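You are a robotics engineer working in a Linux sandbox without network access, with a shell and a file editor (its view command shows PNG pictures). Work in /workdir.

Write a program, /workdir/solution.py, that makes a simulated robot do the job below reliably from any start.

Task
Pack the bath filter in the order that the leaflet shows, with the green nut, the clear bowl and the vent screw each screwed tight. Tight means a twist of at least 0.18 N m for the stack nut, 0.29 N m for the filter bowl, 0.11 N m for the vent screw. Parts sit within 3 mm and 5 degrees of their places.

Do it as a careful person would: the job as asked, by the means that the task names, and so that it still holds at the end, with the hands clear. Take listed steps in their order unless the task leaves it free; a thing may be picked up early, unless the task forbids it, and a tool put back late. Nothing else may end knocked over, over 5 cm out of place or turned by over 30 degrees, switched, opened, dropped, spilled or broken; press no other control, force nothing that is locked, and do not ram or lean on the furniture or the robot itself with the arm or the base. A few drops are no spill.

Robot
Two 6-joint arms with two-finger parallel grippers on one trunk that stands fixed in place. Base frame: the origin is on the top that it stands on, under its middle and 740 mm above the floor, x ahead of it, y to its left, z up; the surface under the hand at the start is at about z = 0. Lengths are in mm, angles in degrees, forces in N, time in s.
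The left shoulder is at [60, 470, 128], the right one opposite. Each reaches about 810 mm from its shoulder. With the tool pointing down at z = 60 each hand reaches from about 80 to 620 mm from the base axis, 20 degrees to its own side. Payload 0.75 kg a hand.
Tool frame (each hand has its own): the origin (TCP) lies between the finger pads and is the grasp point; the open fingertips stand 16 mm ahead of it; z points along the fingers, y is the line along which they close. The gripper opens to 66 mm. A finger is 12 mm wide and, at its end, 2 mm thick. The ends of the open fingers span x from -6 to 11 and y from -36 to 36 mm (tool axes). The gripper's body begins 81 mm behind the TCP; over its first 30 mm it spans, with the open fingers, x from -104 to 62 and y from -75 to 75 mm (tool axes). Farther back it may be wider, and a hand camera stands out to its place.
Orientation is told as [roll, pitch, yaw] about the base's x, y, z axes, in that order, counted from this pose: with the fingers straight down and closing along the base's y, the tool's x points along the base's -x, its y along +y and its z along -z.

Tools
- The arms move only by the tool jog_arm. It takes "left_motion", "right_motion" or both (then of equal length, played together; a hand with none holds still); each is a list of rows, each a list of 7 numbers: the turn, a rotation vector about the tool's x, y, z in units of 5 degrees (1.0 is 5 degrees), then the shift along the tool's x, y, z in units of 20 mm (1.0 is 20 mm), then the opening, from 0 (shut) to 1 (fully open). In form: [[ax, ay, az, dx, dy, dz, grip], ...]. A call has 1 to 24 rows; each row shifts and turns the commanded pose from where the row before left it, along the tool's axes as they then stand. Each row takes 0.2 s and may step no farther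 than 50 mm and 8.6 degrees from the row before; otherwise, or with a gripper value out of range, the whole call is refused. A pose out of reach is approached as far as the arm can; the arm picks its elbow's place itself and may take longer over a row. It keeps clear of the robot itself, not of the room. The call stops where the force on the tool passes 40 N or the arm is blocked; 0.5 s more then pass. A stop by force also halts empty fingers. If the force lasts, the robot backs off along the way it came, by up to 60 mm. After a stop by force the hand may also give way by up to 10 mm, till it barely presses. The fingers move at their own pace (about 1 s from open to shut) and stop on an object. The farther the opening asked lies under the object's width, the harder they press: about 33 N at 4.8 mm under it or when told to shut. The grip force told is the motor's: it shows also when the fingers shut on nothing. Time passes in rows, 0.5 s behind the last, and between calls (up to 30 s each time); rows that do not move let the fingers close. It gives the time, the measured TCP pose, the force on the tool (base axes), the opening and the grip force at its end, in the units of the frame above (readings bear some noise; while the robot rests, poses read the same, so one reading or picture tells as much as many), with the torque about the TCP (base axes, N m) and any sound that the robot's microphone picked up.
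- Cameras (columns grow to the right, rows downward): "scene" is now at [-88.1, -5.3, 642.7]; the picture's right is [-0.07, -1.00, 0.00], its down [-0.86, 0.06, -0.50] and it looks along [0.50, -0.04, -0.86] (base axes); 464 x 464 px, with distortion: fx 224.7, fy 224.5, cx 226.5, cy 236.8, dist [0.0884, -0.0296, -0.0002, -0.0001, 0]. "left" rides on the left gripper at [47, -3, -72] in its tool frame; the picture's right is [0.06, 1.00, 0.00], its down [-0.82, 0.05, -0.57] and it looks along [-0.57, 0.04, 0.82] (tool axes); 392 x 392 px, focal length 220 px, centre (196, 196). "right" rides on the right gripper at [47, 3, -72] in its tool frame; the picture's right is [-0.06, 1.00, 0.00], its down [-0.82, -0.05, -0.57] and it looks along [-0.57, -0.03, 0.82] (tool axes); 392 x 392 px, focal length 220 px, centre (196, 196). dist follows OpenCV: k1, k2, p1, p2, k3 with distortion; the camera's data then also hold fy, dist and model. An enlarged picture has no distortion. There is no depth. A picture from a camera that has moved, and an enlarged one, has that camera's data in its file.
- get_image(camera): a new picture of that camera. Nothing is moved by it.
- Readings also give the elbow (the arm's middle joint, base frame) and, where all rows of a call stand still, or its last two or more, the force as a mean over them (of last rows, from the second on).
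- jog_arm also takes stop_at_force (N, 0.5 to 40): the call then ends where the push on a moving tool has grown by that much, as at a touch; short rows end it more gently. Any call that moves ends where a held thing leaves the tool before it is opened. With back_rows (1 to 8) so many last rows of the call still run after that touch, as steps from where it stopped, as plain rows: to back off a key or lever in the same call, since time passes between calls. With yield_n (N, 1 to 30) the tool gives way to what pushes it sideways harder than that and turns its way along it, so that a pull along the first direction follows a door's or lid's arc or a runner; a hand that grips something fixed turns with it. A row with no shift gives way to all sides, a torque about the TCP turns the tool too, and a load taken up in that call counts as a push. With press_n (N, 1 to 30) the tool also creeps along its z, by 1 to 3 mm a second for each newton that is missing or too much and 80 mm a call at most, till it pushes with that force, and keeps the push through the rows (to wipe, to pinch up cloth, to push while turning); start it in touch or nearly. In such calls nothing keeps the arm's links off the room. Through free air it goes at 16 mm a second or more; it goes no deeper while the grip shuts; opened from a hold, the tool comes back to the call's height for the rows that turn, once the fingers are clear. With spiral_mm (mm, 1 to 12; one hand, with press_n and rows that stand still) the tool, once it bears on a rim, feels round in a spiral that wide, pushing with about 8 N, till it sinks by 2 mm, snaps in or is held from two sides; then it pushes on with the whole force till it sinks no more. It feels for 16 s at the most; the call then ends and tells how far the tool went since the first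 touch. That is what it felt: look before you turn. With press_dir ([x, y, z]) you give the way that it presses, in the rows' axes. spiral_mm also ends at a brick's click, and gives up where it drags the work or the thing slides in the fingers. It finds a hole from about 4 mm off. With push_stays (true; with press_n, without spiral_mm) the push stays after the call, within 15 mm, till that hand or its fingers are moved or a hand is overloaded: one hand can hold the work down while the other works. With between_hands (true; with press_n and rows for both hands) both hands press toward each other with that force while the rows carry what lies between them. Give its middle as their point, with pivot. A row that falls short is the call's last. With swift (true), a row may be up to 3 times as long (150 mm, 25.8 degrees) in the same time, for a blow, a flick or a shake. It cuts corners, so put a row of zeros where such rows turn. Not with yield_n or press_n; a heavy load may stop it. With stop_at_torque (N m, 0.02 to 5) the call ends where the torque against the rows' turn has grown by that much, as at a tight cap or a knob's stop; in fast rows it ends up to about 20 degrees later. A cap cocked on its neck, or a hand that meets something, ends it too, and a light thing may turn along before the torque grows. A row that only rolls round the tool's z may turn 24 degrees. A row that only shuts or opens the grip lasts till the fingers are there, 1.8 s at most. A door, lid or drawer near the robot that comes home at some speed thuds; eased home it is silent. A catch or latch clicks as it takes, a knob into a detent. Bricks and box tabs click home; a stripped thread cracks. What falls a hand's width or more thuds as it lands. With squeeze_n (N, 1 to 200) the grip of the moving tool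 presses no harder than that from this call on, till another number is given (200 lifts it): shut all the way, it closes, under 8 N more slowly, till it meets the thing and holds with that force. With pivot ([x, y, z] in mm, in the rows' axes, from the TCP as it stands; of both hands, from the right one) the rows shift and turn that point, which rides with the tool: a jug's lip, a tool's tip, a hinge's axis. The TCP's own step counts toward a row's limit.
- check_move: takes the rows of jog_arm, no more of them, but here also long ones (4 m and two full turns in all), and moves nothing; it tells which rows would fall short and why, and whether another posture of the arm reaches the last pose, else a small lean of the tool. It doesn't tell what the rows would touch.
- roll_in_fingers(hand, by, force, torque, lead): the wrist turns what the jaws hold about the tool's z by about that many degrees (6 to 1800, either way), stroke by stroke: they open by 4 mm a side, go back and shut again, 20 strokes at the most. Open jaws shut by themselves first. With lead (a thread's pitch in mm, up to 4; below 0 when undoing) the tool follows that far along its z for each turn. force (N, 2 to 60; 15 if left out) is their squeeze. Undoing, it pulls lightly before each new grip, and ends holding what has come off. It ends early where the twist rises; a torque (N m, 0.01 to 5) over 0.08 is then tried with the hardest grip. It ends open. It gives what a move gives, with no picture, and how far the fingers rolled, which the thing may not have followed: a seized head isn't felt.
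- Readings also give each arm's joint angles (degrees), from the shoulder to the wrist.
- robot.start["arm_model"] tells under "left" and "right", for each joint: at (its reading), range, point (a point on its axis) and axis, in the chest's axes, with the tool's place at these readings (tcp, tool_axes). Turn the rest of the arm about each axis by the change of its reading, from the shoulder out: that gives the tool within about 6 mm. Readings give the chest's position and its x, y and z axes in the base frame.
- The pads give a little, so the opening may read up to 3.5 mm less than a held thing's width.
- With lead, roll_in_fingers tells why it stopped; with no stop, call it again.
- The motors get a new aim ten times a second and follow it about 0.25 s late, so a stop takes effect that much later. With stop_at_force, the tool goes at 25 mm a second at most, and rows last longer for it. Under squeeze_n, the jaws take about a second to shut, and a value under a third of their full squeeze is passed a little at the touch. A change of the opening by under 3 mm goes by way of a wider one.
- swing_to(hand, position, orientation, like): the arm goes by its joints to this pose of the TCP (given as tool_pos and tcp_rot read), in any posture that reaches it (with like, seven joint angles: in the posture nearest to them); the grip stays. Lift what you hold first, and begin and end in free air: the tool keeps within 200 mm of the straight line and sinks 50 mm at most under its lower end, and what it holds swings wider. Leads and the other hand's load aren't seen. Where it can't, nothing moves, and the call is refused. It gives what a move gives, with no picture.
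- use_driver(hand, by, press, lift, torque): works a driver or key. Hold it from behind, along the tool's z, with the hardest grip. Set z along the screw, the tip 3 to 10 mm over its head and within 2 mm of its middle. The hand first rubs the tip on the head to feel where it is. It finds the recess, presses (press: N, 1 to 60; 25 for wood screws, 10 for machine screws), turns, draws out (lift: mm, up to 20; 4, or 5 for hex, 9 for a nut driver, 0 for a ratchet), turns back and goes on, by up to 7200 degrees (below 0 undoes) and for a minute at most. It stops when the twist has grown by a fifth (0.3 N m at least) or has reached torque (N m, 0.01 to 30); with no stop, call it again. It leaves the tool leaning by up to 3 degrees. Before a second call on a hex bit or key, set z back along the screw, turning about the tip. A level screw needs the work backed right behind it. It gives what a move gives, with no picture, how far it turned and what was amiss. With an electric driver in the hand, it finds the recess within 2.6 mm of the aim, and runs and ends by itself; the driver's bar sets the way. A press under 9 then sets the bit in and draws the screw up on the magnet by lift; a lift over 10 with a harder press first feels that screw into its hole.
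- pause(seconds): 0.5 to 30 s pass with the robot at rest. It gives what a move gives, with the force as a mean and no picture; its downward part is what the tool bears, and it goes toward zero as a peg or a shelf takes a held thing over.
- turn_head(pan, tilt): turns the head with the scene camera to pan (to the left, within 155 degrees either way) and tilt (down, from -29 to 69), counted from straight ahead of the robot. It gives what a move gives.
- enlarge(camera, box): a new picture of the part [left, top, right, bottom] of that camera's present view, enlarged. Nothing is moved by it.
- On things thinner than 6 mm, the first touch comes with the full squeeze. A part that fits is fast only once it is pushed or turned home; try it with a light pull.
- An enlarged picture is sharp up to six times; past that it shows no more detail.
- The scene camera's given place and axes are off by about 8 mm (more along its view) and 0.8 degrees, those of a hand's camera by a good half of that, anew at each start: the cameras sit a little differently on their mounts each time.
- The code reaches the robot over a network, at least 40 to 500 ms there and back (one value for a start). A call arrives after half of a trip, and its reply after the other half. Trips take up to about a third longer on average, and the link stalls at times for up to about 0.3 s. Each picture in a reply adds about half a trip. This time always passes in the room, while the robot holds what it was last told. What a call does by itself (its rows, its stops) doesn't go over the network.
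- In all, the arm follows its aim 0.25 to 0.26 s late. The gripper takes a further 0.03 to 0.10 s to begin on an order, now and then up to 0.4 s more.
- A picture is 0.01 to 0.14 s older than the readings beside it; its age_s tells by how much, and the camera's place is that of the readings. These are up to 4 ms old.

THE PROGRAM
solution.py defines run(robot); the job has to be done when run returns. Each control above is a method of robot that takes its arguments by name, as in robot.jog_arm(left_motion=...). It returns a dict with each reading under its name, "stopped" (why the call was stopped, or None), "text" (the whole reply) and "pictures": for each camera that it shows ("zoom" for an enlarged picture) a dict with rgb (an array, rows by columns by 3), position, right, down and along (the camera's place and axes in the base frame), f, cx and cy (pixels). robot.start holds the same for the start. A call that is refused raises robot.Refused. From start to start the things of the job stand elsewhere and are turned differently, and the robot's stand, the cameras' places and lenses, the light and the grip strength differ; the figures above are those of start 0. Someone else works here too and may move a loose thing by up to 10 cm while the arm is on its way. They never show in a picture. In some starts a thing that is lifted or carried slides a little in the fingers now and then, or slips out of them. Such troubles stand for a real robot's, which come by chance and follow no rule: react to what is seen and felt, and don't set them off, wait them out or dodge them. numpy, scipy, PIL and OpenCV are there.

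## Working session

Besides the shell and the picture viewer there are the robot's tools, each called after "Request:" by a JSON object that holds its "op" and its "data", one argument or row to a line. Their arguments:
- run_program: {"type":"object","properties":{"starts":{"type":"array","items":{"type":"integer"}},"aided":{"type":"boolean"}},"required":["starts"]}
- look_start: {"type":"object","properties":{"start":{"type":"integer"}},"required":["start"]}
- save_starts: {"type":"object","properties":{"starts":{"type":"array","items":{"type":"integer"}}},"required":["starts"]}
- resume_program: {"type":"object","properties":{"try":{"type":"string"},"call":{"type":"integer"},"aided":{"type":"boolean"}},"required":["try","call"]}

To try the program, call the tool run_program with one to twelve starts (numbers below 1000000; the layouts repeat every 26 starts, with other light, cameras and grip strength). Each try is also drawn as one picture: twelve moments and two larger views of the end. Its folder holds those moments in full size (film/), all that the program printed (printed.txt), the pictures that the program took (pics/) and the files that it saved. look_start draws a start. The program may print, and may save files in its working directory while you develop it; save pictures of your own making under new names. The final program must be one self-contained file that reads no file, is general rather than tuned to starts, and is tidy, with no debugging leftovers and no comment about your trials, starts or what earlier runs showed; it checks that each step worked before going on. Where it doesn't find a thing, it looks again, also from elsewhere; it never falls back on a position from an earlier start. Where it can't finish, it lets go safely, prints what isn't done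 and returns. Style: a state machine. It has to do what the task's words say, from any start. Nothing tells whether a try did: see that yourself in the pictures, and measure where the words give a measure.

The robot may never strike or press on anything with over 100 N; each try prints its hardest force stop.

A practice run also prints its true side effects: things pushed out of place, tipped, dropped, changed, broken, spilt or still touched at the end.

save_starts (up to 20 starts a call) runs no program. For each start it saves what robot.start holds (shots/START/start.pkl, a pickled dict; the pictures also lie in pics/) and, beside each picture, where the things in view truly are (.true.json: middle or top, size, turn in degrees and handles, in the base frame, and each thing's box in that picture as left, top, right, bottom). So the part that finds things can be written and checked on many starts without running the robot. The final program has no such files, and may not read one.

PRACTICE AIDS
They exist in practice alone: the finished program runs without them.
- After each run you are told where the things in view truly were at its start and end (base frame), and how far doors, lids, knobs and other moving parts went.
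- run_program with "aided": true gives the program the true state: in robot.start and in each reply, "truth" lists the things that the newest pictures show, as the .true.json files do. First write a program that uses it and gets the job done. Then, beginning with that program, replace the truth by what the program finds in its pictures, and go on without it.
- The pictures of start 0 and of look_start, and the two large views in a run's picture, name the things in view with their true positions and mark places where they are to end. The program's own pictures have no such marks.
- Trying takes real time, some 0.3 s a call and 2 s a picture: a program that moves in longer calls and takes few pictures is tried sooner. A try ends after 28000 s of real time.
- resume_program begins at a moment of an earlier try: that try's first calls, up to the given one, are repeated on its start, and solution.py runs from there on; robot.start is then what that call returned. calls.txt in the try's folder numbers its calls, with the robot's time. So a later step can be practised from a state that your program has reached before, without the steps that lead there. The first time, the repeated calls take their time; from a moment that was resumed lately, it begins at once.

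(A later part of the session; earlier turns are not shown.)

```bash
cd /workdir && cat src/a_geometry.py src/d_world.py
```

```text
"""Packs the bath filter.

Lengths are in mm and angles in degrees. "True" poses lie in the frame of the bench, as the
cameras see it; "read" poses are what the motors report. A calibration made from the first
pictures turns the one into the other.
"""
from dataclasses import dataclass, field

import cv2
import numpy as np
from scipy import ndimage
from scipy.optimize import least_squares
from scipy.spatial.transform import Rotation

# ---------------------------------------------------------------------------- geometry

UP = np.array([0.0, 0.0, 1.0])
TOOL_DOWN = np.diag([-1.0, 1.0, -1.0])
HANDS = ("right", "left")
SHOULDER = {"left": np.array([60.0, 470.0, 128.0]), "right": np.array([60.0, -470.0, 128.0])}
UPPER_ARM = np.array([59.6, 0.0, 300.0])
FOREARM = 300.0
WRIST_TO_TCP = 200.0
FINGERTIP = 16.0
FULL_OPENING = 66.0
JOINT_RANGE = np.array([[-170, -95, 26, -165, 18, -165], [170, 66, 156, 165, 122, 165]], float)


def norm(v):
    return np.linalg.norm(v, axis=-1)


def unit(v):
    return v / norm(v)[..., None]


def turn(vector):
    """The rotation matrix of a rotation vector."""
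    return cv2.Rodrigues(np.radians(np.asarray(vector, float)))[0]


def turn_vector(matrix):
    return np.degrees(Rotation.from_matrix(matrix).as_rotvec())


def about_y(angle):
    c, s = np.cos(np.radians(angle)), np.sin(np.radians(angle))
    return np.array([[c, 0, s], [0, 1, 0], [-s, 0, c]])


def about_z(angle):
    c, s = np.cos(np.radians(angle)), np.sin(np.radians(angle))
    return np.array([[c, -s, 0], [s, c, 0], [0, 0, 1]])


def from_rpy(angles):
    return Rotation.from_euler("xyz", angles, degrees=True).as_matrix() @ TOOL_DOWN


def to_rpy(axes):
    return Rotation.from_matrix(axes @ TOOL_DOWN).as_euler("xyz", degrees=True)


def bearing(v):
    return np.degrees(np.arctan2(v[1], v[0]))


def angle_between(a, b):
    return np.degrees(np.arccos(np.clip(unit(a) @ unit(b), -1, 1)))


def at_height(points, z):
    return np.asarray(points) * [1, 1, 0] + z * UP


def leaning(heading, lean, spin=0.0):
    """Tool axes with the fingers pointing down and by `lean` toward `heading`.

    The camera trails on the low side, unless the tool is spun about its own axis.
    """
    return about_z(heading) @ about_y(-lean) @ TOOL_DOWN @ about_z(spin)


def outward(hand, point):
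    """The heading in which this arm stretches to the point."""
    return bearing(point - SHOULDER[hand])


def chain(hand, q):
    """Elbow, wrist, TCP, tool axes and the three pitch axes at the six joint angles q."""
    upper = about_z(q[0]) @ about_y(q[1])
    fore = upper @ about_y(q[2])
    rolled = fore @ about_z(q[3])
    tool = rolled @ about_y(q[4]) @ about_z(q[5])
    elbow = SHOULDER[hand] + upper @ UPPER_ARM
    wrist = elbow + FOREARM * fore[:, 2]
    return elbow, wrist, wrist + WRIST_TO_TCP * tool[:, 2], tool, (upper[:, 1], fore[:, 1], rolled[:, 1])


def forward(hand, q):
    return chain(hand, q)[2:4]


def inverse(hand, p, axes):
    """Joint angles for a pose, elbow up; a pose too far gives the stretched arm."""
    w = p - WRIST_TO_TCP * axes[:, 2] - SHOULDER[hand]
    upper = norm(UPPER_ARM)
    crank = np.degrees(np.arctan2(UPPER_ARM[0], UPPER_ARM[2]))
    bend = np.arccos(np.clip((w @ w - upper ** 2 - FOREARM ** 2) / (2 * upper * FOREARM), -1, 1))
    rise = np.arctan2(np.hypot(w[0], w[1]), w[2]) - np.arctan2(FOREARM * np.sin(bend), upper + FOREARM * np.cos(bend))
    q = [bearing(w), np.degrees(rise) - crank, np.degrees(bend) + crank]
    m = (about_z(q[0]) @ about_y(q[1] + q[2])).T @ axes
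    wrist = np.arctan2(m[1, 2], m[0, 2]), np.arccos(np.clip(m[2, 2], -1, 1)), np.arctan2(m[2, 1], -m[2, 0])
    return np.r_[q, np.degrees(wrist)]


def in_range(q):
    return bool(np.all((q >= JOINT_RANGE[0]) & (q <= JOINT_RANGE[1])))


def gravity_load(hand, q):
    """Rough torques (N m) that the arm's own weight puts on its joints."""
    elbow, wrist, _, tool, pitch = chain(hand, q)
    shoulder = SHOULDER[hand]
    masses = np.array([0.8, 0.7, 0.9])
    centres = np.array([(shoulder + elbow) / 2, (elbow + wrist) / 2, wrist + 80 * tool[:, 2]])
    load = np.zeros(6)
    for k, (joint, pivot) in enumerate(((1, shoulder), (2, elbow), (4, wrist))):
        arm = masses[k:] @ (centres[k:] - pivot)
        load[joint] = 0.00981 * (arm[0] * pitch[k][1] - arm[1] * pitch[k][0])
    return load


# ---------------------------------------------------------------------------- what is in the way

LEAFLET_SLANT = 0.54


def box_points(xs, ys, zs, spacing=11.0):
    """Points on the faces of a box."""
    axes = [np.linspace(a, b, int((b - a) / spacing) + 2) for a, b in (xs, ys, zs)]
    grid = np.stack(np.meshgrid(*axes), -1).reshape(-1, 3)
    return grid[((grid == grid.min(0)) | (grid == grid.max(0))).any(1)]


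# In the tool frame: the finger rail, the camera, the bracket opposite it, and the wrist.
HAND_BODY = np.vstack([box_points((-24, 29), (-75, 75), (-111, -81)),
                       [47, 0, -72] + box_points((-21, 21), (-21, 21), (-23, 0)) @ about_y(-35).T,
                       box_points((-120, -60), (-35, 35), (-135, -89), 18),
                       box_points((-35, 35), (-35, 35), (-225, -111), 28)])
FINGER_BODY = np.array([[x, y, z] for z in (16.5, 12, 6, 0, -10, -20, -32, -44, -56, -68)
                        for x in np.linspace(np.interp(z, (-60, -20, 16.5), (-28, -9, -6)),
                                             np.interp(z, (-60, -20, 16.5), (33, 15, 8.5)), 3)
                        for y in (0, np.interp(z, (-60, -20, 16.5), (26, 21, 2)))])


def hand_points(p, axes, opening):
    finger = FINGER_BODY + [0, opening / 2, 0]
    return p + np.vstack([finger, finger * [1, -1, 1], HAND_BODY]) @ axes.T


@dataclass(eq=False)
class Block:
    """An upright obstacle: a box with rounded corners, which may lean back along its x."""
    centre: np.ndarray
    top: float
    radius: float = 0.0
    half: tuple = (0.0, 0.0)
    axes: np.ndarray = field(default_factory=lambda: np.eye(3))
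    slant: float = 0.0

    def distance(self, points):
        local = (points - self.centre) @ self.axes
        x = np.maximum(np.abs(local[:, 0] - self.slant * points[:, 2]) - self.half[0], 0)
        aside = np.hypot(x, np.maximum(np.abs(local[:, 1]) - self.half[1], 0)) - self.radius
        above = points[:, 2] - self.top
        return np.where((aside > 0) & (above > 0), np.hypot(aside, above), np.maximum(aside, above))


def paper(colour):
    """Where a picture has the warm white of card and paper."""
    r, g, b = np.moveaxis(colour, -1, 0)
    return (g > 1.2) | ((g > 1.05) & (r - b > 0.045))


def leaflet_blocks(view):
    """The leaflets that stand in a row at the back of the bench, leaning away."""
    xs, ys, zs = np.arange(400, 660, 3.0), np.arange(-600, 600, 6.0), np.arange(10, 150, 4.0)
    floor = np.stack(np.meshgrid(xs, ys, [0.0], indexing="ij"), -1)[:, :, 0]
    white = paper(view.sample(view.colour, view.project(floor))).mean(1)
    front = xs[ndimage.gaussian_filter1d(white, 2.0, order=1).argmax()] - 3
    sheet = np.stack(np.broadcast_arrays(front + LEAFLET_SLANT * zs[:, None], ys, zs[:, None]), -1)
    columns = ndimage.binary_closing(paper(view.sample(view.colour, view.project(sheet))).mean(0) > 0.15, np.ones(7))
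    runs = [ys[run] for run in ndimage.find_objects(ndimage.label(columns)[0])]
    return [Block(np.array([front + 100, run.mean(), 0]), 285, 2, (98, np.ptp(run) / 2 + 6), slant=LEAFLET_SLANT - 0.03)
            for run in runs if len(run) > 12]


def clutter_map(views):
    """Where on the bench the pictures agree that something lies."""
    votes = seen = None
    for view in views:
        plan = Plan(view, 6.0)
        if votes is None:
            votes, seen = np.zeros((2,) + plan.points.shape[:2])
        colour = plan.lay(view.colour)
        r, g, b = np.moveaxis(colour, 2, 0)
        votes[plan.cut] += plan.valid * (paper(colour) | (g < 0.5) | (np.abs(r - b) > 0.17 * g))
        seen[plan.cut] += plan.valid
    return plan.points, ndimage.binary_opening(votes >= 0.55 * seen, np.ones((2, 2)))


class World:
    """The head, the loose parts and everything else that a hand has to keep clear of."""

    CLUTTER_TOP = 15.0

    def __init__(self, head, leaflets):
        self.head, self.leaflets = head, leaflets
        self.parts = []
        self.fitted = []
        self.rest = []
        self.taken = self.clutter = None

    def map_clutter(self, views):
        """Notes what lies on the bench besides the head and the parts."""
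        self.taken = clutter_map(views)
        rings = [at_height(part.centre, 0) for part in self.parts if part.kind == "seal ring"]
        self.rest = [Block(ring, 12, 1, (21, 35), self.head.axes) for ring in rings]
        self.explain(self.head_blocks() + [part.block() for part in self.parts] + [Block(ring, 12, 44) for ring in rings])

    def explain(self, blocks):
        """Takes what these blocks cover off the map of clutter."""
        points, taken = self.taken
        for block in blocks:
            taken &= block.distance(at_height(points.reshape(-1, 3), -99)).reshape(taken.shape) > 7
        self.clutter = (ndimage.distance_transform_edt(~taken) - 0.5) * Plan.CELL

    def add(self, part):
        self.parts.append(part)
        self.explain([part.block()])

    def notice(self, view, **where):
        """Brings the loose parts up to date with a picture; gives those that it shows."""
        shown = []
        for sighting in sorted(sight(view, **where), key=lambda s: -s.quality):
            spot = sighting.spot()
            ray = np.linspace(spot, on_level(view.eye, spot, min(view.eye[2], ROD_TOP)), 20)
            bowls = [part.block() for part in self.parts if part.kind == "filter bowl"]
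            if min(block.distance(ray).min() for block in self.filter_blocks() + self.leaflets + bowls) < 0:
                continue
            part = min((p for p in self.parts if p.kind == sighting.kind), key=lambda p: norm(p.centre - spot), default=None)
            if part is None or norm(part.centre - spot) > 25:
                if sighting.quality < 0.6:
                    continue
                part = Part(sighting.kind, spot, seen=0)
                self.add(part)
            elif norm(part.centre - spot) > 0.02 * norm(spot - view.eye):
                part.centre = spot
            part.seen += 1
            shown.append(part)
        return shown

    def head_blocks(self):
        centre, axes = self.head.centre, self.head.axes
        return [Block(centre, BOX_TOP + 2, 1, (44, 44), axes), Block(centre, 9, 1, (12, 68), axes),
                *(Block(centre + axes @ [55, y, 0], 23, 7, (9, 0), axes) for y in (-23, 23))]

    def filter_blocks(self):
        """The boss, the rod and what has been fitted on them."""
        cylinders = [(BOSS_RADIUS, 0, BOSS_TOP), (ROD_RADIUS, 0, ROD_TOP), *self.fitted]
        return [Block(self.head.centre, high + 1, radius) for radius, _, high in cylinders
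                if not any(r >= radius and h > high for r, _, h in cylinders)]

    def fixed(self):
        return [*self.head_blocks(), *self.filter_blocks(), *self.rest, *self.leaflets,
                Block(np.zeros(3), 60, 46), Block(np.zeros(3), 650, 26),
                *(Block(at_height(shoulder, 0), top, radius) for shoulder in SHOULDER.values()
                  for top, radius in ((12, 104), (80, 74), (170, 58)))]

    def distances(self, points, but=None, far=np.inf):
        """How far each point is from the nearest obstacle, up to `far`."""
        low, high = points.min(0), points.max(0)
        middle, size = (low + high)[None] / 2, norm(high - low) / 2
        least = np.full(len(points), far)
        for block in self.fixed() + [part.block() for part in self.parts if part is not but]:
            if block.top + far > low[2] and block.distance(middle)[0] < 1.2 * size + far:
                least = np.minimum(least, block.distance(points))
        if self.clutter is not None and low[2] < self.CLUTTER_TOP + far:
            cells = (points[:, :2] - [BENCH_X[0], BENCH_Y[0]]) / Plan.CELL
            aside = ndimage.map_coordinates(self.clutter, cells.T, order=1, mode="nearest")
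            least = np.minimum(least, np.maximum(aside, points[:, 2] - self.CLUTTER_TOP))
        return least

    def arm_clearance(self, arm, q, opening, load=None, but=None):
        """The clearance of an arm at these read joint angles; `load` are points of a held part in the tool frame."""
        p, axes = arm.model.true_pose(q)
        elbow, wrist = chain(arm.hand, q)[:2]
        points = hand_points(p, axes, opening)
        body_height = points[2 * len(FINGER_BODY):, 2].min()
        if load is not None:
            points = np.vstack([points, p + load @ axes.T])
        forearm = np.linspace(elbow, wrist, 12)
        return min(self.distances(points, but, 40.0).min(), body_height, self.distances(forearm, but, 75.0).min() - 35)
```

```bash
cd /workdir && sed -n 1,320p src/b_vision.py
```

```text
# ---------------------------------------------------------------------------- the parts


@dataclass(frozen=True)
class Shape:
    """A round part. `low` and `high` are the heights of its body as it lies loose, on a stem if it has one."""
    radius: float
    low: float
    high: float
    bore: float
    count: int = 1
    stem: float = 0.0

    @property
    def half(self):
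        return (self.high - self.low) / 2

    @property
    def middle(self):
        return (self.high + self.low) / 2

    @property
    def sole(self):
        """How far its lowest point lies under its middle."""
        return self.middle if self.stem else self.half


SHAPES = {
    "seal ring": Shape(28.8, 12, 15.6, 24.2),
    "grid disc": Shape(21, 0, 8, 4.5, 5),
    "felt pad": Shape(21, 0, 8, 4.5, 3),
    "carbon pad": Shape(21, 0, 8, 4.5, 2),
    "press disc": Shape(21, 0, 8, 4.5),
    "stack nut": Shape(13.7, 4, 14, 4.2, stem=7.5),
    "vent screw": Shape(11.9, 7, 21, 0, stem=3.7),
}
BOWL = Shape(28.8, 0, 130, 3.7)
BOWL_FOOT, BOWL_SHOULDER, TUBE_RADIUS, NIPPLE_RADIUS = 16.8, 122.0, 27.7, 9.0
ALL_SHAPES = {**SHAPES, "filter bowl": BOWL, "nipple": Shape(NIPPLE_RADIUS, BOWL_SHOULDER, BOWL.high, BOWL.bore)}


def sections(kind):
    """A part as a pile of cylinders: radius, and lower and upper end counted from its middle."""
    if kind == "filter bowl":
        ends = np.array([0, BOWL_FOOT, BOWL_SHOULDER, BOWL.high]) - BOWL.middle
        return list(zip((BOWL.radius, TUBE_RADIUS, NIPPLE_RADIUS), ends, ends[1:]))
    shape = ALL_SHAPES[kind]
    return [(shape.stem, -shape.sole, -shape.half)] * (shape.stem > 0) + [(shape.radius, -shape.half, shape.half)]


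# The head: its box, the threaded boss on it and the rod, with their heights over the bench.
BOX_HALF, BOX_TOP = 44.6, 28.4
BOSS_RADIUS, BOSS_TOP = 22.0, 43.6
ROD_RADIUS, ROD_END_RADIUS, ROD_TOP = 3.87, 3.2, 148.6

# The part of the bench on which the things of the job may lie.
BENCH_X = (-10.0, 620.0)
BENCH_Y = (-560.0, 320.0)
ROBOT_FEET = ((np.zeros(2), 45.0), (SHOULDER["left"][:2], 100.0), (SHOULDER["right"][:2], 100.0))

# ---------------------------------------------------------------------------- pictures

# A finger's outline in the tool frame: x, y beyond the pad, z.
FINGER = np.array([[x, y, z] for z, xs, ys in ((16.5, (-2, 8.5), (0, 2)), (-20, (-9, 15), (0, 21)), (-55, (-28, 33), (0, 26)))
                   for x in xs for y in ys], float)


def solid(cylinders, centre=np.zeros(3), axes=np.eye(3), margin=1.0):
    """A screen: a test of which points lie in this pile of cylinders."""
    def contains(points):
        local = (points - centre) @ axes
        r, z = norm(local[..., :2]), local[..., 2]
        return np.any([(r < radius + margin) & (z > low - margin) & (z < high + margin) for radius, low, high in cylinders], axis=0)
    return contains


def fingers(p, axes, opening, margin=1.0):
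    """A screen: a test of which points lie in the fingers of a hand."""
    def contains(points):
        x, y, z = np.moveaxis((points - p) @ axes, -1, 0)
        low, high, thick = (np.interp(z, (-55, -20, 16.5), bound) for bound in ((-28, -10, -4), (33, 16, 9), (26, 21, 2)))
        beyond = np.abs(y) - opening / 2
        return (z < 16.5 + margin) & (x > low - margin) & (x < high + margin) & (beyond > -margin) & (beyond < thick + margin)
    return contains


def hidden(points, eye, screens):
    steps = np.r_[0.5:20:1.2, 20:70:3.0]
    sightlines = points[:, None] + steps[:, None] * unit(eye - points)[:, None]
    return np.any([np.zeros(len(points), bool)] + [screen(sightlines).any(1) for screen in screens], axis=0)


class View:
    """One picture, with colours relative to the bench's, and the camera that took it."""

    def __init__(self, picture, camera, arm=None):
        self.camera = camera
        self.rgb = picture["rgb"].astype(np.float32)
        self.size = self.rgb.shape[0]
        self.focal = np.array([picture["f"], picture.get("fy", picture["f"])])
        self.centre = np.array([picture["cx"], picture["cy"]])
        self.dist = picture.get("dist")
        self.told = (np.array(picture["position"], float),
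                     np.array([picture[k] for k in ("right", "down", "along")], float).T)
        self.eye, self.axes = self.told
        self.joints = None if arm is None else arm.joints_of_camera(*self.told)
        self.opening = None if arm is None else arm.opening
        self.tool = None
        self.bench = self.colour = None
        self.cues = {}
        self.masks = {}
        self.screens = []

    def local(self, points):
        return (points - self.eye) @ self.axes

    def project(self, points):
        c = self.local(points)
        xy = c[..., :2] / np.maximum(c[..., 2:], 1e-3)
        if self.dist is not None:
            r2 = np.minimum((xy ** 2).sum(-1, keepdims=True), 3.0)
            xy = xy * (1 + self.dist[0] * r2 + self.dist[1] * r2 ** 2)
        return xy * self.focal + self.centre

    def pixels_per_mm(self, point):
        return self.focal[0] / max(self.local(point)[2], 1.0)

    def inside(self, uv, margin=2):
        u, v = uv[..., 0], uv[..., 1]
        return (np.minimum(u, v) > margin) & (np.maximum(u, v) < self.size - margin)

    @staticmethod
    def sample(image, uv):
        uv = (np.clip(uv, -10, 5000) - 0.5).astype(np.float32)
        flat = uv if uv.ndim == 3 else uv.reshape(1, -1, 2)
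        out = cv2.remap(image, flat[..., 0], flat[..., 1], cv2.INTER_LINEAR, borderMode=cv2.BORDER_REPLICATE)
        return out.reshape(uv.shape[:-1] + image.shape[2:])

    def shows(self, points, margin=2.0):
        """Which points lie in the picture, and `margin` mm clear of this camera's own fingers."""
        uv = self.project(points)
        shown = self.inside(uv) & (self.local(points)[..., 2] > 20)
        if self.tool is None:
            return shown
        p, axes = self.tool
        key = tuple(np.round(self.local(p) / 0.3))
        if key not in self.masks:
            free = np.ones((self.size, self.size), np.uint8)
            for side in (-1, 1):
                corners = p + ((FINGER + [0, self.opening / 2, 0]) * [1, side, 1]) @ axes.T
                cv2.fillConvexPoly(free, cv2.convexHull(np.clip(self.project(corners), -3e4, 3e4).astype(np.int32)), 0)
            self.masks = {key: np.minimum(cv2.distanceTransform(free, cv2.DIST_L2, 3) / self.pixels_per_mm(p), 99)}
        return shown & (self.sample(self.masks[key], uv) > margin)

    def unscreened(self, points):
        """Which points lie in the picture with none of its screens before them."""
        return self.inside(self.project(points)) & ~hidden(points, self.eye, self.screens)

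    def bench_colour(self):
        """The bench's colour in this picture, or None where too little of it shows."""
        grid = np.stack(np.meshgrid(np.arange(80, 500, 5.0), np.arange(-400, 250, 5.0), [0.0]), -1).reshape(-1, 3)
        uv = self.project(grid)
        values = self.sample(self.rgb, uv[self.inside(uv)]) if self.inside(uv).sum() > 300 else np.zeros((0, 3))
        values = values[(values.mean(1) > 65) & (np.ptp(values, axis=1) < 0.22 * values.mean(1))]
        return np.median(values, axis=0) if len(values) > 250 else None

    def bench_colour_in(self, zoom):
        """The bench's colour in an enlarged part of this picture, which is exposed anew."""
        pixels = np.stack(np.meshgrid(*[np.linspace(10, zoom.size - 10, 30)] * 2), -1)
        rays = np.dstack([(pixels - zoom.centre) / zoom.focal, np.ones((30, 30))])
        here = self.sample(self.rgb, self.project(zoom.eye + 100 * rays @ zoom.axes.T))
        return self.bench * np.median((zoom.sample(zoom.rgb, pixels) + 1) / (here + 1), axis=(0, 1))

    def balance(self, bench):
        self.bench = bench
        self.colour = cv2.GaussianBlur(self.rgb, (0, 0), 0.7) / bench.astype(np.float32)
        self.cues = {}

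    def cue(self, kind):
        """How much each pixel has the colour of that kind of part: about 1 on it, 0 on the bench."""
        if kind not in self.cues:
            r, g, b = np.moveaxis(self.colour, 2, 0)
            light = (r + g + b) / 3
            scale = light + 0.15
            rules = {
                "grid disc": lambda: (b - r) / scale / 0.62,
                "felt pad": lambda: (np.minimum(np.minimum(r, g), b) - 1) / 0.33,
                "carbon pad": lambda: (1 - np.maximum(np.maximum(r, g), b) - 2 * np.maximum(b - r - 0.12, 0)) / 0.6,
                "press disc": lambda: (g - b - 0.3 * np.abs(r - 1.3 * g)) / scale / 0.65,
                "stack nut": lambda: (g - np.maximum(r, b)) / scale / 0.32,
                "vent screw": lambda: (r - g - 1.5 * np.abs(g - b)) / scale / 0.8,
                "seal ring": lambda: (r - g - np.abs(g - b)) / scale / 0.27,
                "head": lambda: cv2.GaussianBlur((b - g) / scale * (np.abs(b - r) < 0.2) * (light > 0.5), (0, 0), 1.0) / 0.055,
                "dark": lambda: -2 * np.log(light + 0.05) - 0.8,
            }
            self.cues[kind] = np.clip(rules.get(kind, rules["dark"])(), -1.5, 1.5).astype(np.float32)
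        return self.cues[kind]

    def shades(self):
        """Brightness and hue in three channels, for edges that have no known colour."""
        if "shades" not in self.cues:
            r, g, b = np.moveaxis(np.log(self.colour + 0.2), 2, 0)
            self.cues["shades"] = np.dstack([2 * (r + g + b) / 3, 4 * (r - b), 3 * (r + b - 2 * g)])
        return self.cues["shades"]


@dataclass
class Outline:
    """Points of a model's edges, the edges' directions, and the way from the thing outward."""
    points: np.ndarray
    along: np.ndarray
    outward: np.ndarray

    def __add__(self, other):
        return Outline(*(np.vstack(pair) for pair in zip(self.fields(), other.fields())))

    def __getitem__(self, chosen):
        return Outline(*(values[chosen] for values in self.fields()))

    def fields(self):
        return self.points, self.along, self.outward


def circle(radius, z, count=48):
    a = (np.arange(count) + 0.5) * 2 * np.pi / count
    out = np.stack([np.cos(a), np.sin(a), 0 * a], -1)
    return Outline(radius * out + [0, 0, z], np.cross(UP, out), out)


def facing(outline, eye):
    return ((eye - outline.points) * outline.outward).sum(1) > 0


def flanks(radius, low, high, eye, count=8):
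    """The two lines along which an upright cylinder on the z axis ends, as seen from `eye`."""
    spread = np.degrees(np.arccos(min(radius / max(norm(eye[:2]), 1e-6), 1.0)))
    out = np.repeat([about_z(bearing(eye) + side * spread)[:, 0] for side in (-1, 1)], count, axis=0)
    heights = np.tile(np.linspace(low, high, count), 2)
    return Outline(radius * out + heights[:, None] * UP, np.tile(UP, (2 * count, 1)), out)


def box_edges(z):
    steps = np.linspace(-36, 36, 10)
    sides = np.repeat([about_z(a) for a in (0, 90, 180, 270)], len(steps), axis=0)
    along, out = sides[:, :, 1], sides[:, :, 0]
    return Outline(BOX_HALF * out + np.tile(steps, 4)[:, None] * along + z * UP, along, out)


def silhouette(top, bottom, eye):
    near = facing(top, eye)
    return top[~near] + bottom[near]


def brow(top, eye):
    """The upper edge of a shaded wall that faces the eye."""
    return Outline(top.points, top.along, np.tile(UP, (len(top.points), 1)))[facing(top, eye)]


def bowl_outline(eye):
    sole = circle(BOWL.radius, -BOWL.half, 64)
    nipple = silhouette(circle(NIPPLE_RADIUS, BOWL.half, 24), circle(NIPPLE_RADIUS, BOWL_SHOULDER - BOWL.half, 24), eye)
    return nipple + sole[facing(sole, eye)] + brow(circle(BOWL.radius, BOWL_FOOT - BOWL.half, 64), eye)


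def rod_outline(eye):
    edges = box_edges(BOX_TOP) + circle(BOSS_RADIUS, BOSS_TOP, 32) + circle(ROD_END_RADIUS, ROD_TOP, 16)
    return edges[~facing(edges, eye)] + flanks(ROD_RADIUS, 50, 130, eye, 16) + flanks(ROD_RADIUS, 132, ROD_TOP - 2, eye, 12)


def part_outline(kind, eye):
    """The edges at which a thing's colour ends, in its own frame, as seen from `eye`."""
    if kind == "head":
        return box_edges(BOX_TOP)
    if kind == "filter bowl":
        return bowl_outline(eye)
    shape = SHAPES[kind]
    top, bottom = circle(shape.radius, shape.half), circle(shape.radius, -shape.half)
    if kind == "felt pad":
        return top
    near = facing(top, eye)
    outline = silhouette(top, bottom, eye)
    if shape.half > 5 and norm(eye[:2]) > 0.35 * eye[2]:
        outline += flanks(shape.radius, -0.6 * shape.half, 0.6 * shape.half, eye, 4)
    if kind == "seal ring":
        bore = circle(shape.bore, shape.half)[near] + circle(shape.bore, -shape.half)[~near]
        outline += Outline(bore.points, bore.along, -bore.outward)
    return outline


def rims(kind, eye):
    """All edges that a close picture shows of a thing, in its own frame."""
    if kind == "rod":
        return rod_outline(eye)
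    shape = ALL_SHAPES[kind]
    pile = sections(kind)
    outline = circle(shape.bore, shape.half, 20 if shape.bore < 10 else 48)[:None if shape.bore else 0]
    if kind == "seal ring":
        under = circle(shape.bore, -shape.half)
        outline += under[~facing(under, eye)]
    for radius, low, high in pile:
        ends = circle(radius, low, int(16 + 1.5 * radius)) + circle(radius, high, int(16 + 1.5 * radius))
        front = ends.outward @ unit(at_height(eye, 0))
        if radius != TUBE_RADIUS:
            outline += ends[(front if kind == "filter bowl" and radius == BOWL.radius else np.abs(front)) > 0.2]
        if norm(eye[:2]) > max(0.35 * abs(eye[2]), 2 * radius) and high - low > 3.7:
            outline += flanks(radius, low + 1, high - 1, eye, int(np.clip(high - low, 5, 16)))
    if kind == "seal ring":
        return outline[(outline.points[:, 2] > 0) | facing(outline, eye) | (norm(outline.points[:, :2]) < shape.bore + 1)]
    return outline[~hidden(outline.points, eye, [solid(pile[::2] if kind == "filter bowl" else pile, margin=-0.3)])]


def trace(view, image, points, along, outward, reach):
    """Looks across each projected edge for the place where `image` falls, or its channels change, most steeply.

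    Gives the places found, the directions looked in, and the height of the step there.
    """
    uv = view.project(points)
    tangent = view.project(points + 0.05 * along) - uv
```

```bash
cd /workdir && sed -n 320,600p src/b_vision.py; cat devrun.py dig.py e40.py x3.py
```

```text
    tangent = view.project(points + 0.05 * along) - uv
    normal = unit(tangent[:, ::-1] * [1, -1] + 1e-12)
    normal *= np.where(((view.project(points + 0.05 * outward) - uv) * normal).sum(1) < 0, -1, 1)[:, None]
    step = 0.5
    offsets = step * np.arange(-np.ceil(reach / step) - 4, np.ceil(reach / step) + 5)
    profile = view.sample(image, uv[:, None] + offsets[None, :, None] * normal[:, None])
    blur = max(1.5, 0.25 * reach)
    slope = -ndimage.gaussian_filter1d(profile, blur, axis=1, order=1, mode="nearest")
    slope = slope if image.ndim == 2 else norm(slope)
    favoured = slope * np.exp(-0.4 * (offsets / reach) ** 2)
    rows, best = np.arange(len(uv)), favoured[:, 3:-3].argmax(1) + 3
    before, peak, after = (slope[rows, best + k] for k in (-1, 0, 1))
    shift = np.clip(0.5 * (before - after) / np.minimum(before - 2 * peak + after, -1e-6), -1, 1)
    return uv + (offsets[best] + step * shift)[:, None] * normal, normal, peak * 2.5 * np.hypot(blur, 2.0)


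def solve(residual, x, prior, scale, rounds=4):
    """A few robust Gauss-Newton steps; `prior` gives each unknown's spread about zero."""
    for _ in range(rounds):
        r = residual(x)
        jacobian = np.stack([(residual(x + 0.01 * e) - r) / 0.01 for e in np.eye(len(x))], 1)
        weight = 1 / (1 + (r / scale) ** 2) / scale ** 2
        normal = jacobian.T @ (weight[:, None] * jacobian) + np.diag(1 / prior ** 2)
        x = x - np.linalg.solve(normal, jacobian.T @ (weight * r) + x / prior ** 2)
    return x


@dataclass
class Fit:
    """A thing's place and axes as found in pictures, with the share of its outline seen and matched."""
    kind: str
    centre: np.ndarray
    axes: np.ndarray
    visible: float
    support: float

    @property
    def tilt(self):
        return angle_between(self.axes[:, 2], UP)


def fit_outline(views, kind, centre, axes=np.eye(3), reach=4.0, spread=(8.0, 8.0, 8.0), tilt=0.0, yaw=0.0, by_colour=True):
    """Moves a thing's outline onto the edges in the pictures, starting `reach` mm off at most.

    `spread`, `tilt` and `yaw` tell how far it may be from the given place and axes.
    It goes by the edge of the thing's own colour, or else by all its rims.
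    """
    prior = np.r_[spread, tilt, tilt, yaw]
    free = np.eye(6)[prior > 0]
    x = np.zeros(len(free))

    def pose(x):
        full = x @ free
        return centre + full[:3], turn(full[3:]) @ axes

    def misfit(x):
        origin, frame = pose(x)
        return np.concatenate([((view.project(origin + points @ frame.T) - found) * normal).sum(1) / span
                               for view, points, found, normal, span in edges])

    for stage in (1, 2 / 3, 1 / 3, 0):
        origin, frame = pose(x)
        edges, total, seen = [], 0, 0
        for view in views:
            outline = (part_outline if by_colour else rims)(kind, (view.eye - origin) @ frame)
            total += len(outline.points)
            outline = outline[(view.shows if by_colour else view.unscreened)(origin + outline.points @ frame.T)]
            if len(outline.points) < 10:
                continue
            seen += len(outline.points)
            ppm = view.pixels_per_mm(origin + outline.points.mean(0) @ frame.T)
            fine = max(1.3, 0.3 * ppm)
            span = fine * max(reach * ppm / fine, 1) ** stage
            found, normal, height = trace(view, view.cue(kind) if by_colour else view.shades(), origin + outline.points @ frame.T,
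                                          outline.along @ frame.T, outline.outward @ frame.T, span)
            strong = height > (0.22 if by_colour else 0.08)
            edges.append((view, outline.points[strong], found[strong], normal[strong], span))
        if sum(len(edge[1]) for edge in edges) < 8:
            return None
        x = solve(misfit, x, prior[prior > 0], 0.35, 3)
    return Fit(kind, *pose(x), seen / total, (np.abs(misfit(x)) < 0.6).sum() / seen)


def rim_match(view, kind, centre, axes, shifts):
    """How strong the edges are under a thing's rims, at each of these shifts."""
    outline = rims(kind, (view.eye - centre) @ axes)
    outline = outline[view.unscreened(centre + outline.points @ axes.T)]
    if len(outline.points) < 10:
        return np.zeros(len(shifts))
    points = centre + outline.points @ axes.T
    across = 0.7 * unit(np.cross(outline.along @ axes.T, points - view.eye) + 1e-9)
    one, other = (view.sample(view.shades(), view.project(points + side * across + shifts[:, None])) for side in (-1, 1))
    return np.sqrt(np.minimum(norm(one - other), 0.5)).mean(1)


def shift_grid(*spans):
    """All sums of multiples of the given directions; a span is a direction, its reach and its step."""
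    steps = np.meshgrid(*[np.arange(-reach, reach + step / 2, step) for _, reach, step in spans])
    return np.stack(steps, -1).reshape(-1, len(spans)) @ np.array([direction for direction, _, _ in spans])


def fit_held(own, side, kind, centre, axes, most_swing):
    """How a part lies between the fingers, which it may have slid and swung in.

    The holding hand's own picture gives the line on which it lies, the one from the side its place along that line.
    """
    pinch, ray = own.tool[1][:, 1], unit(centre - own.eye)
    shifts = shift_grid((pinch, 1.5, 0.75), (np.cross(ray, pinch), 9.6, 0.8), (ray, 4, 4))
    steps = shift_grid((np.array([1.0, 0]), 8, 0.5), (np.array([0, 1.0]), 3.5, 0.5))
    options = []
    for swing in np.linspace(-most_swing, most_swing, 15):
        frame = turn(swing * pinch) @ axes
        match = rim_match(own, kind, centre, frame, shifts) - 0.002 * norm(shifts)
        fit = fit_outline([own], kind, centre + shifts[match.argmax()], frame, 1.5, (2.0, 2.0, 2.0), by_colour=False)
        if fit:
            ray = unit(fit.centre - own.eye)
            beside = rim_match(side, kind, fit.centre, frame, steps @ [ray, UP]) - 0.002 * norm(steps)
            deeper, higher = steps[beside.argmax()]
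            options.append((match.max() + beside.max() - 0.002 * abs(swing), fit.centre + deeper * ray, frame, higher))
    if not options:
        return None
    _, centre, axes, higher = max(options, key=lambda option: option[0])
    side.eye = side.eye - higher * UP
    return fit_outline([own, side], kind, centre, axes, 1.2, (3.0, 3.0, 3.0), 4.0, by_colour=False)


def camera_error(view, kind, centre, axes, reach):
    """How far a camera truly lies beside and over its reckoned place, to judge by a fixed thing in its picture."""
    ray = unit(view.axes @ np.r_[(view.size / 2 - view.centre) / view.focal, 1])
    across = unit(np.cross(ray, UP))
    shifts = shift_grid((across, reach, 0.5), (UP, reach, 0.5))
    match = rim_match(view, kind, centre, axes, shifts) * (1 - 0.1 * (norm(shifts) / reach) ** 2)
    fit = fit_outline([view], kind, centre + shifts[match.argmax()], axes, 1.0, (1.0, 1.0, 1.0), by_colour=False)
    if fit is None or fit.support < 0.4:
        return None
    error = centre - fit.centre
    return error - ray * (error[:2] @ ray[:2]) / (ray[:2] @ ray[:2])


def fit_on_filter(views, kind, centre, highest):
    """Finds a part that sits on the filter at its place, or up to `highest` over it."""
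    shifts = np.arange(-3, highest, 0.5)[:, None] * UP
    start = centre + shifts[sum(rim_match(view, kind, centre, np.eye(3), shifts) for view in views).argmax()]
    tilt = 6.0 if kind == "seal ring" else 0.0
    return fit_outline(views, kind, start, reach=1.5, spread=(0.7, 0.7, 2.0), tilt=tilt, by_colour=False)


def wall_colour(view, fit):
    """How much the wall of a found part has that part's colour."""
    wall = circle(SHAPES[fit.kind].radius, 0)
    points = fit.centre + wall[facing(wall, view.eye - fit.centre)].points
    return view.sample(view.cue(fit.kind), view.project(points)).mean()


class Plan:
    """A picture laid on the level plane at height z, cut to what it shows of the bench."""

    CELL = 2.5

    def __init__(self, view, z, around=None, within=None):
        bounds = (BENCH_X, BENCH_Y) if around is None else [(c - within - 40, c + within + 40) for c in around[:2]]
        xs, ys = (np.arange(*b, self.CELL) for b in bounds)
        grid = np.stack(np.meshgrid(xs, ys, [z], indexing="ij"), -1)[:, :, 0].astype(np.float32)
        uv = view.project(grid)
        rays = grid - view.eye
        valid = view.shows(grid, 3.0) & (-rays[..., 2] > 0.3 * norm(rays)) & (rays @ view.axes[:, 2] < view.focal[0] / 0.42)
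        left, top, width, height = cv2.boundingRect(valid.astype(np.uint8))
        self.cut = np.s_[top:top + max(height, 1), left:left + max(width, 1)]
        self.view, self.points, self.uv, self.valid = view, grid, uv[self.cut], valid[self.cut].astype(np.float32)
        self.shares = {}

    def lay(self, image):
        return self.view.sample(image, self.uv)

    def mean(self, laid, inner, outer):
        """The mean over a ring about each point, and the share of that ring which the picture shows."""
        reach = int(outer / self.CELL)
        distance = self.CELL * np.hypot(*np.mgrid[-reach:reach + 1, -reach:reach + 1])
        kernel = ((distance >= inner) & (distance < outer)).astype(np.float32)
        kernel /= kernel.sum()
        if (inner, outer) not in self.shares:
            self.shares[inner, outer] = cv2.filter2D(self.valid, -1, kernel, borderType=cv2.BORDER_CONSTANT)
        share = self.shares[inner, outer]
        total = cv2.filter2D(laid * self.valid, -1, kernel, borderType=cv2.BORDER_CONSTANT)
        return total / np.maximum(share, 0.05), share


def peaks(points, score, floor, most):
    """The best local maxima that lie off the robot's own feet."""
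    tops = (score > floor) & (score == cv2.dilate(score, np.ones((13, 13), np.uint8)))
    for centre, radius in ROBOT_FEET:
        tops &= norm(points[..., :2] - centre) > radius
    return points[tops][np.argsort(-score[tops])[:most]].astype(float)


def find_parts(view, kinds=SHAPES, around=None, within=None):
    """The loose parts that a picture shows lying on the bench."""
    plan = Plan(view, 8.0, around, within)
    found = []
    for kind in kinds:
        shape = SHAPES[kind]
        cue = np.clip(plan.lay(view.cue(kind)), -0.3, 1.1)
        body, share = plan.mean(cue, shape.bore if kind == "seal ring" else 0, shape.radius - 0.5)
        rim, _ = plan.mean(cue, shape.radius + 3, shape.radius + 10)
        score = np.where((share > 0.55) & (body > 0.38), body - np.maximum(rim, -0.1), 0)
        for peak in peaks(plan.points[plan.cut], score, 0.28, shape.count + 5):
            guess = at_height(on_level(view.eye, peak, shape.high if kind == "felt pad" else shape.middle), shape.middle)
            loose = 0.06 * norm(guess - view.eye)
            fit = fit_outline([view], kind, guess, spread=(loose,) * 3)
            if fit and fit.visible > 0.55 and fit.support > 0.6 and norm(fit.centre - guess) < 2 * loose:
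                found.append(fit)
    return found


def spot_contrast(views, kind, z, radius, rim):
    """How much a spot at height z stands out from its rim in that cue, over all pictures, all over the bench."""
    total = weight = None
    for view in views:
        plan = Plan(view, z)
        if total is None:
            total, weight = np.zeros((2,) + plan.points.shape[:2], np.float32)
        cue = np.clip(plan.lay(view.cue(kind)), -0.7, 1.0)
        body, share = plan.mean(cue, 0, radius)
        total[plan.cut] += (share > 0.7) * (body - np.maximum(plan.mean(cue, *rim)[0], -0.7 if kind == "dark" else 0))
        weight[plan.cut] += share > 0.7
    return plan.points, total / (weight + 0.3)


def edge_match(views, kind, centre, axes, within):
    """Tries the outline at every level shift up to `within`; gives the best match and its place."""
    steps = np.arange(-within, within + 1, 2.0)
    shifts = np.stack(np.meshgrid(steps, steps, [0.0]), -1).reshape(-1, 1, 3)
    total, count = 0.0, 10.0
    for view in views:
        outline = part_outline(kind, (view.eye - centre) @ axes)
        points, out = centre + outline.points @ axes.T + shifts, 1.6 * outline.outward @ axes.T
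        inner, outer = (view.sample(view.cue(kind), view.project(points + side * out)) for side in (-1, 1))
        shown = view.shows(points)
        total, count = total + (np.clip(inner - outer, -0.2, 0.5) * shown).sum(1), count + shown.sum(1)
    best = np.argmax(total / count)
    return (total / count)[best], centre + shifts[best, 0], axes


def best_fit(views, kind, spots, within, yaws=(0,)):
    """The thing at that one of the spots where its outline matches best, if it matches well."""
    matches = []
    for spot in spots:
        showing = sorted((v for v in views if v.shows(spot[None], -1)[0]), key=lambda v: -v.pixels_per_mm(spot))[:6]
        matches += [(*edge_match(showing, kind, spot, about_z(yaw), within), showing) for yaw in yaws if showing]
    if not matches:
        return None
    match, centre, axes, showing = max(matches, key=lambda m: m[0])
    fit = fit_outline(showing, kind, centre, axes, spread=(4.0, 4.0, 2.0), yaw=5.0 * (len(yaws) > 1))
    return fit if fit and match > 0.2 and match * fit.support > 0.12 else None


def find_head(views):
    spots = peaks(*spot_contrast(views, "head", BOX_TOP, 43, (68, 85)), 0.15, 3)
    return best_fit(views, "head", [at_height(spot, 0) for spot in spots], 22, range(-40, 41, 8))


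def find_bowl(views):
    points, foot = spot_contrast(views, "dark", 9.0, 27, (33, 42))
    nipple = spot_contrast(views, "dark", 127.0, 9, (12, 22))[1]
    spots = peaks(points, np.maximum(foot, 0) * (np.maximum(nipple, 0) + 0.04), 0.01, 16)
    return best_fit(views, "filter bowl", [at_height(spot, BOWL.middle) for spot in spots], 10)


def on_level(eye, point, z):
    """Where the ray from the eye through the point meets the level z."""
    return eye + (point - eye) * (z - eye[2]) / (point[2] - eye[2])


# ---- development harness
import pickle, os, traceback
np.set_printoptions(suppress=True, precision=2, linewidth=200)
class Counting:
    def __init__(s, robot): s._r = robot; s.n = 0; s.start = robot.start; s.Refused = robot.Refused; s.last = robot.start
    def __getattr__(s, k):
        f = getattr(s._r, k)
        def call(**kw):
            s.n += 1
            s.last = f(**kw)
            r = s.last
            with open('replies.txt', 'a') as fo:
                fo.write('%d %s %s %s\n' % (s.n, k, {a: (len(b) if 'motion' in a else b) for a, b in kw.items()}, ' '.join('%s=%s' % (a.replace('contact_', ''), r[a]) for a in r if a.split('_')[0] in HANDS and (a.split('_')[0] + '_motion' in kw or a.split('_')[0] == kw.get('hand')) and 'elbow' not in a)))
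            if 'crack' in r.get('text','') or 'thud' in r.get('text','') or 'click' in r.get('text',''):
                with open('log.txt', 'a') as fo: fo.write('%4d SOUND %s\n' % (s.n, [l for l in r['text'].split('\n') if 'crack' in l or 'thud' in l or 'click' in l]))
            odd = [l for l in r.get('text', '').split('\n') if k != 'check_move' and any(w in l for w in ('short', 'reach', 'body', 'slid', 'slip'))]
            if odd:
                with open('log.txt', 'a') as fo: fo.write('%4d ODD %s %s\n' % (s.n, k, odd))
            if r.get('stopped'):
                with open('log.txt', 'a') as fo: fo.write('%4d STOP %s %s\n' % (s.n, k, r['stopped']))
            return s.last
        return call
def _fmt(x):
    if isinstance(x, (float, np.floating)): return '%.2f' % x
    if isinstance(x, (tuple, list)): return '(' + ', '.join(map(_fmt, x)) + ')'
    return str(x)
def _log(self, *a, view=None, fit=None):
    tag = ''
    if view is not None:
        _log.k += 1; tag = ' [v%d]' % _log.k
        im = cv2.resize(np.clip(view.rgb, 0, 255).astype(np.uint8), None, fx=2, fy=2, interpolation=cv2.INTER_CUBIC)
        for f in (fit if isinstance(fit, list) else [fit]):
            if f:
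                o = (rims if a[0] == 'rod' else part_outline)(f.kind, (view.eye - f.centre) @ f.axes); P = f.centre + o.points @ f.axes.T
                for u in np.clip(view.project(P[view.unscreened(P)]), -99, 999) * 2 - .5: cv2.circle(im, tuple(np.int32(u * 16)), 24, (0, 255, 255), -1, cv2.LINE_AA, 4)
        cv2.putText(im, '%d %s' % (_log.k, a[0]), (5, 25), 0, 0.8, (255, 255, 0), 2)
        cv2.imwrite('v%03d.jpg' % _log.k, im[..., ::-1])
        d = dict(view.__dict__); d['rgb'] = view.rgb.astype(np.uint8); d['colour'] = None; d['cues'] = {}; d['masks'] = {}; d['screens'] = []
        pickle.dump((d, [f and dict(f.__dict__) for f in (fit if isinstance(fit, list) else [fit])]), open('v%03d.pkl' % _log.k, 'wb'))
    with open('log.txt', 'a') as f: f.write('%4d %6.1f ' % (self.robot.n, self.robot.last.get('clock', 0)) + ' '.join(map(_fmt, a)) + tag + '\n')
_log.k = 0
Job.log = _log
class _P(pickle.Pickler):
    def persistent_id(s, o):
        if isinstance(o, Counting): return 'robot'
        if isinstance(o, type) and o.__name__ in globals() and globals()[o.__name__] is o and o.__module__ == Job.__module__: return 'class:' + o.__name__
class _U(pickle.Unpickler):
    def persistent_load(s, k): return s.robot if k == 'robot' else globals()[k[6:]]
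def run(robot):
    robot = Counting(robot)
    if RESUME:
        u = _U(open(RESUME, 'rb')); u.robot = robot
        job, name, robot.n = u.load()
        state = getattr(job, STATE or name)
    else:
        job = Job(robot); state = job.survey
    while state:
        job.log('==', state.__name__, job.done)
        _P(open('s%04d_%s.pkl' % (robot.n, state.__name__), 'wb')).dump((job, state.__name__, robot.n))
        try: state = state()
        except Exception:
            job.log(traceback.format_exc()); print(traceback.format_exc()[-600:]); break
    print('ended at step', job.done)
RESUME = STATE = None
import sys,re,glob
from collections import Counter
for run in sys.argv[1:]:
  for d in sorted(glob.glob(f'/workdir/runs/{run}*'),key=lambda d:int(d.split('start')[1])):
    L=open(d+'/log.txt').read().split('\n');out=[];st='';step=0;cnt=Counter();tw={};pl={}
    for i,l in enumerate(L):
        w=l.split()
        if len(w)<3: continue
        if w[2]=='==':
            st,step=w[3],int(w[4]);cnt[st,step]+=1
            if st in('back_off','lost','search','set_aside','give_up') or (st in('align','inspect','survey') and cnt[st,step]>1): out.append(f'{st}{step}@{w[0]}')
        elif w[1]=='STOP' and 'torque' not in l: out.append(f'STOP[{st}{step}@{w[0]}:{"F" if "force on" in l else "push" if "push" in l else l[20:70]}]')
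        elif w[1]=='ODD': out.append(f'ODD[{st}{step}@{w[0]}]')
        elif w[1]=='SOUND': out.append(f'SOUND[{st}{step}@{w[0]} {l[12:60]}]')
        elif w[2]=='twist': tw.setdefault(step,[]).append(w[4])
        elif w[2]=='placed' and '(' in l:
            v=re.findall(r'-?\d+\.?\d*',l.split('placed')[1]); pl[step]=(float(v[2]),float(v[5]))
        elif w[2]=='held':
            v=re.findall(r'-?\d+\.?\d*',l.split('held')[1])
            if len(v)<7 or float(v[4])>5 or float(v[6])<0.5: out.append(f'held{step}@{w[0]}={v[1:]}')
    print(d.split('/')[-1],' '.join(out));print('    tw',{k:' '.join(v[-5:]) for k,v in tw.items()},'placed',{k:v for k,v in pl.items() if k in(0,12,13,14) or abs(v[0])>2 or v[1]<0.55})
from ed import *
import re
def edit(name, pairs):
    p=f'/workdir/src/{name}.py'; s=open(p).read()
    for a,b in pairs:
        assert s.count(a)==1,(name,s.count(a),a)
        s=s.replace(a,b)
    open(p,'w').write(s)

RESUME='/workdir/runs/037_start22/s0081_align.pkl'; STATE='exp'
def exp(self):
    arm = self.hold.arm; oth = self.other(arm)
    top = self.world.head.centre + ROD_TOP * UP
    p, axes = arm.pose
    self.log('rod top in tool', (top - p) @ axes, self.hold.seat, self.hold.lean, angle_between(axes[:, 2], -UP))
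    v = self.cameras.picture(oth.hand); self.log('w', view=v)
    self.log('w', view=self.cameras.closer(v, top, 60))
    v = self.cameras.picture('scene'); self.log('w', view=self.cameras.closer(v, top, 80))
    for k, hd in enumerate((-25, 20)):
        heading = outward(oth.hand, top) + hd
        axes = leaning(heading, 50)
        eye = at_height(top - 230 * about_z(heading)[:, 0], 150)
        self.go(oth, oth.model.joints_for(eye - axes @ oth.model.mount[0], axes))
        v = self.cameras.picture(oth.hand); self.log('w', view=self.cameras.closer(v, top, 70))
Job.exp = exp
```

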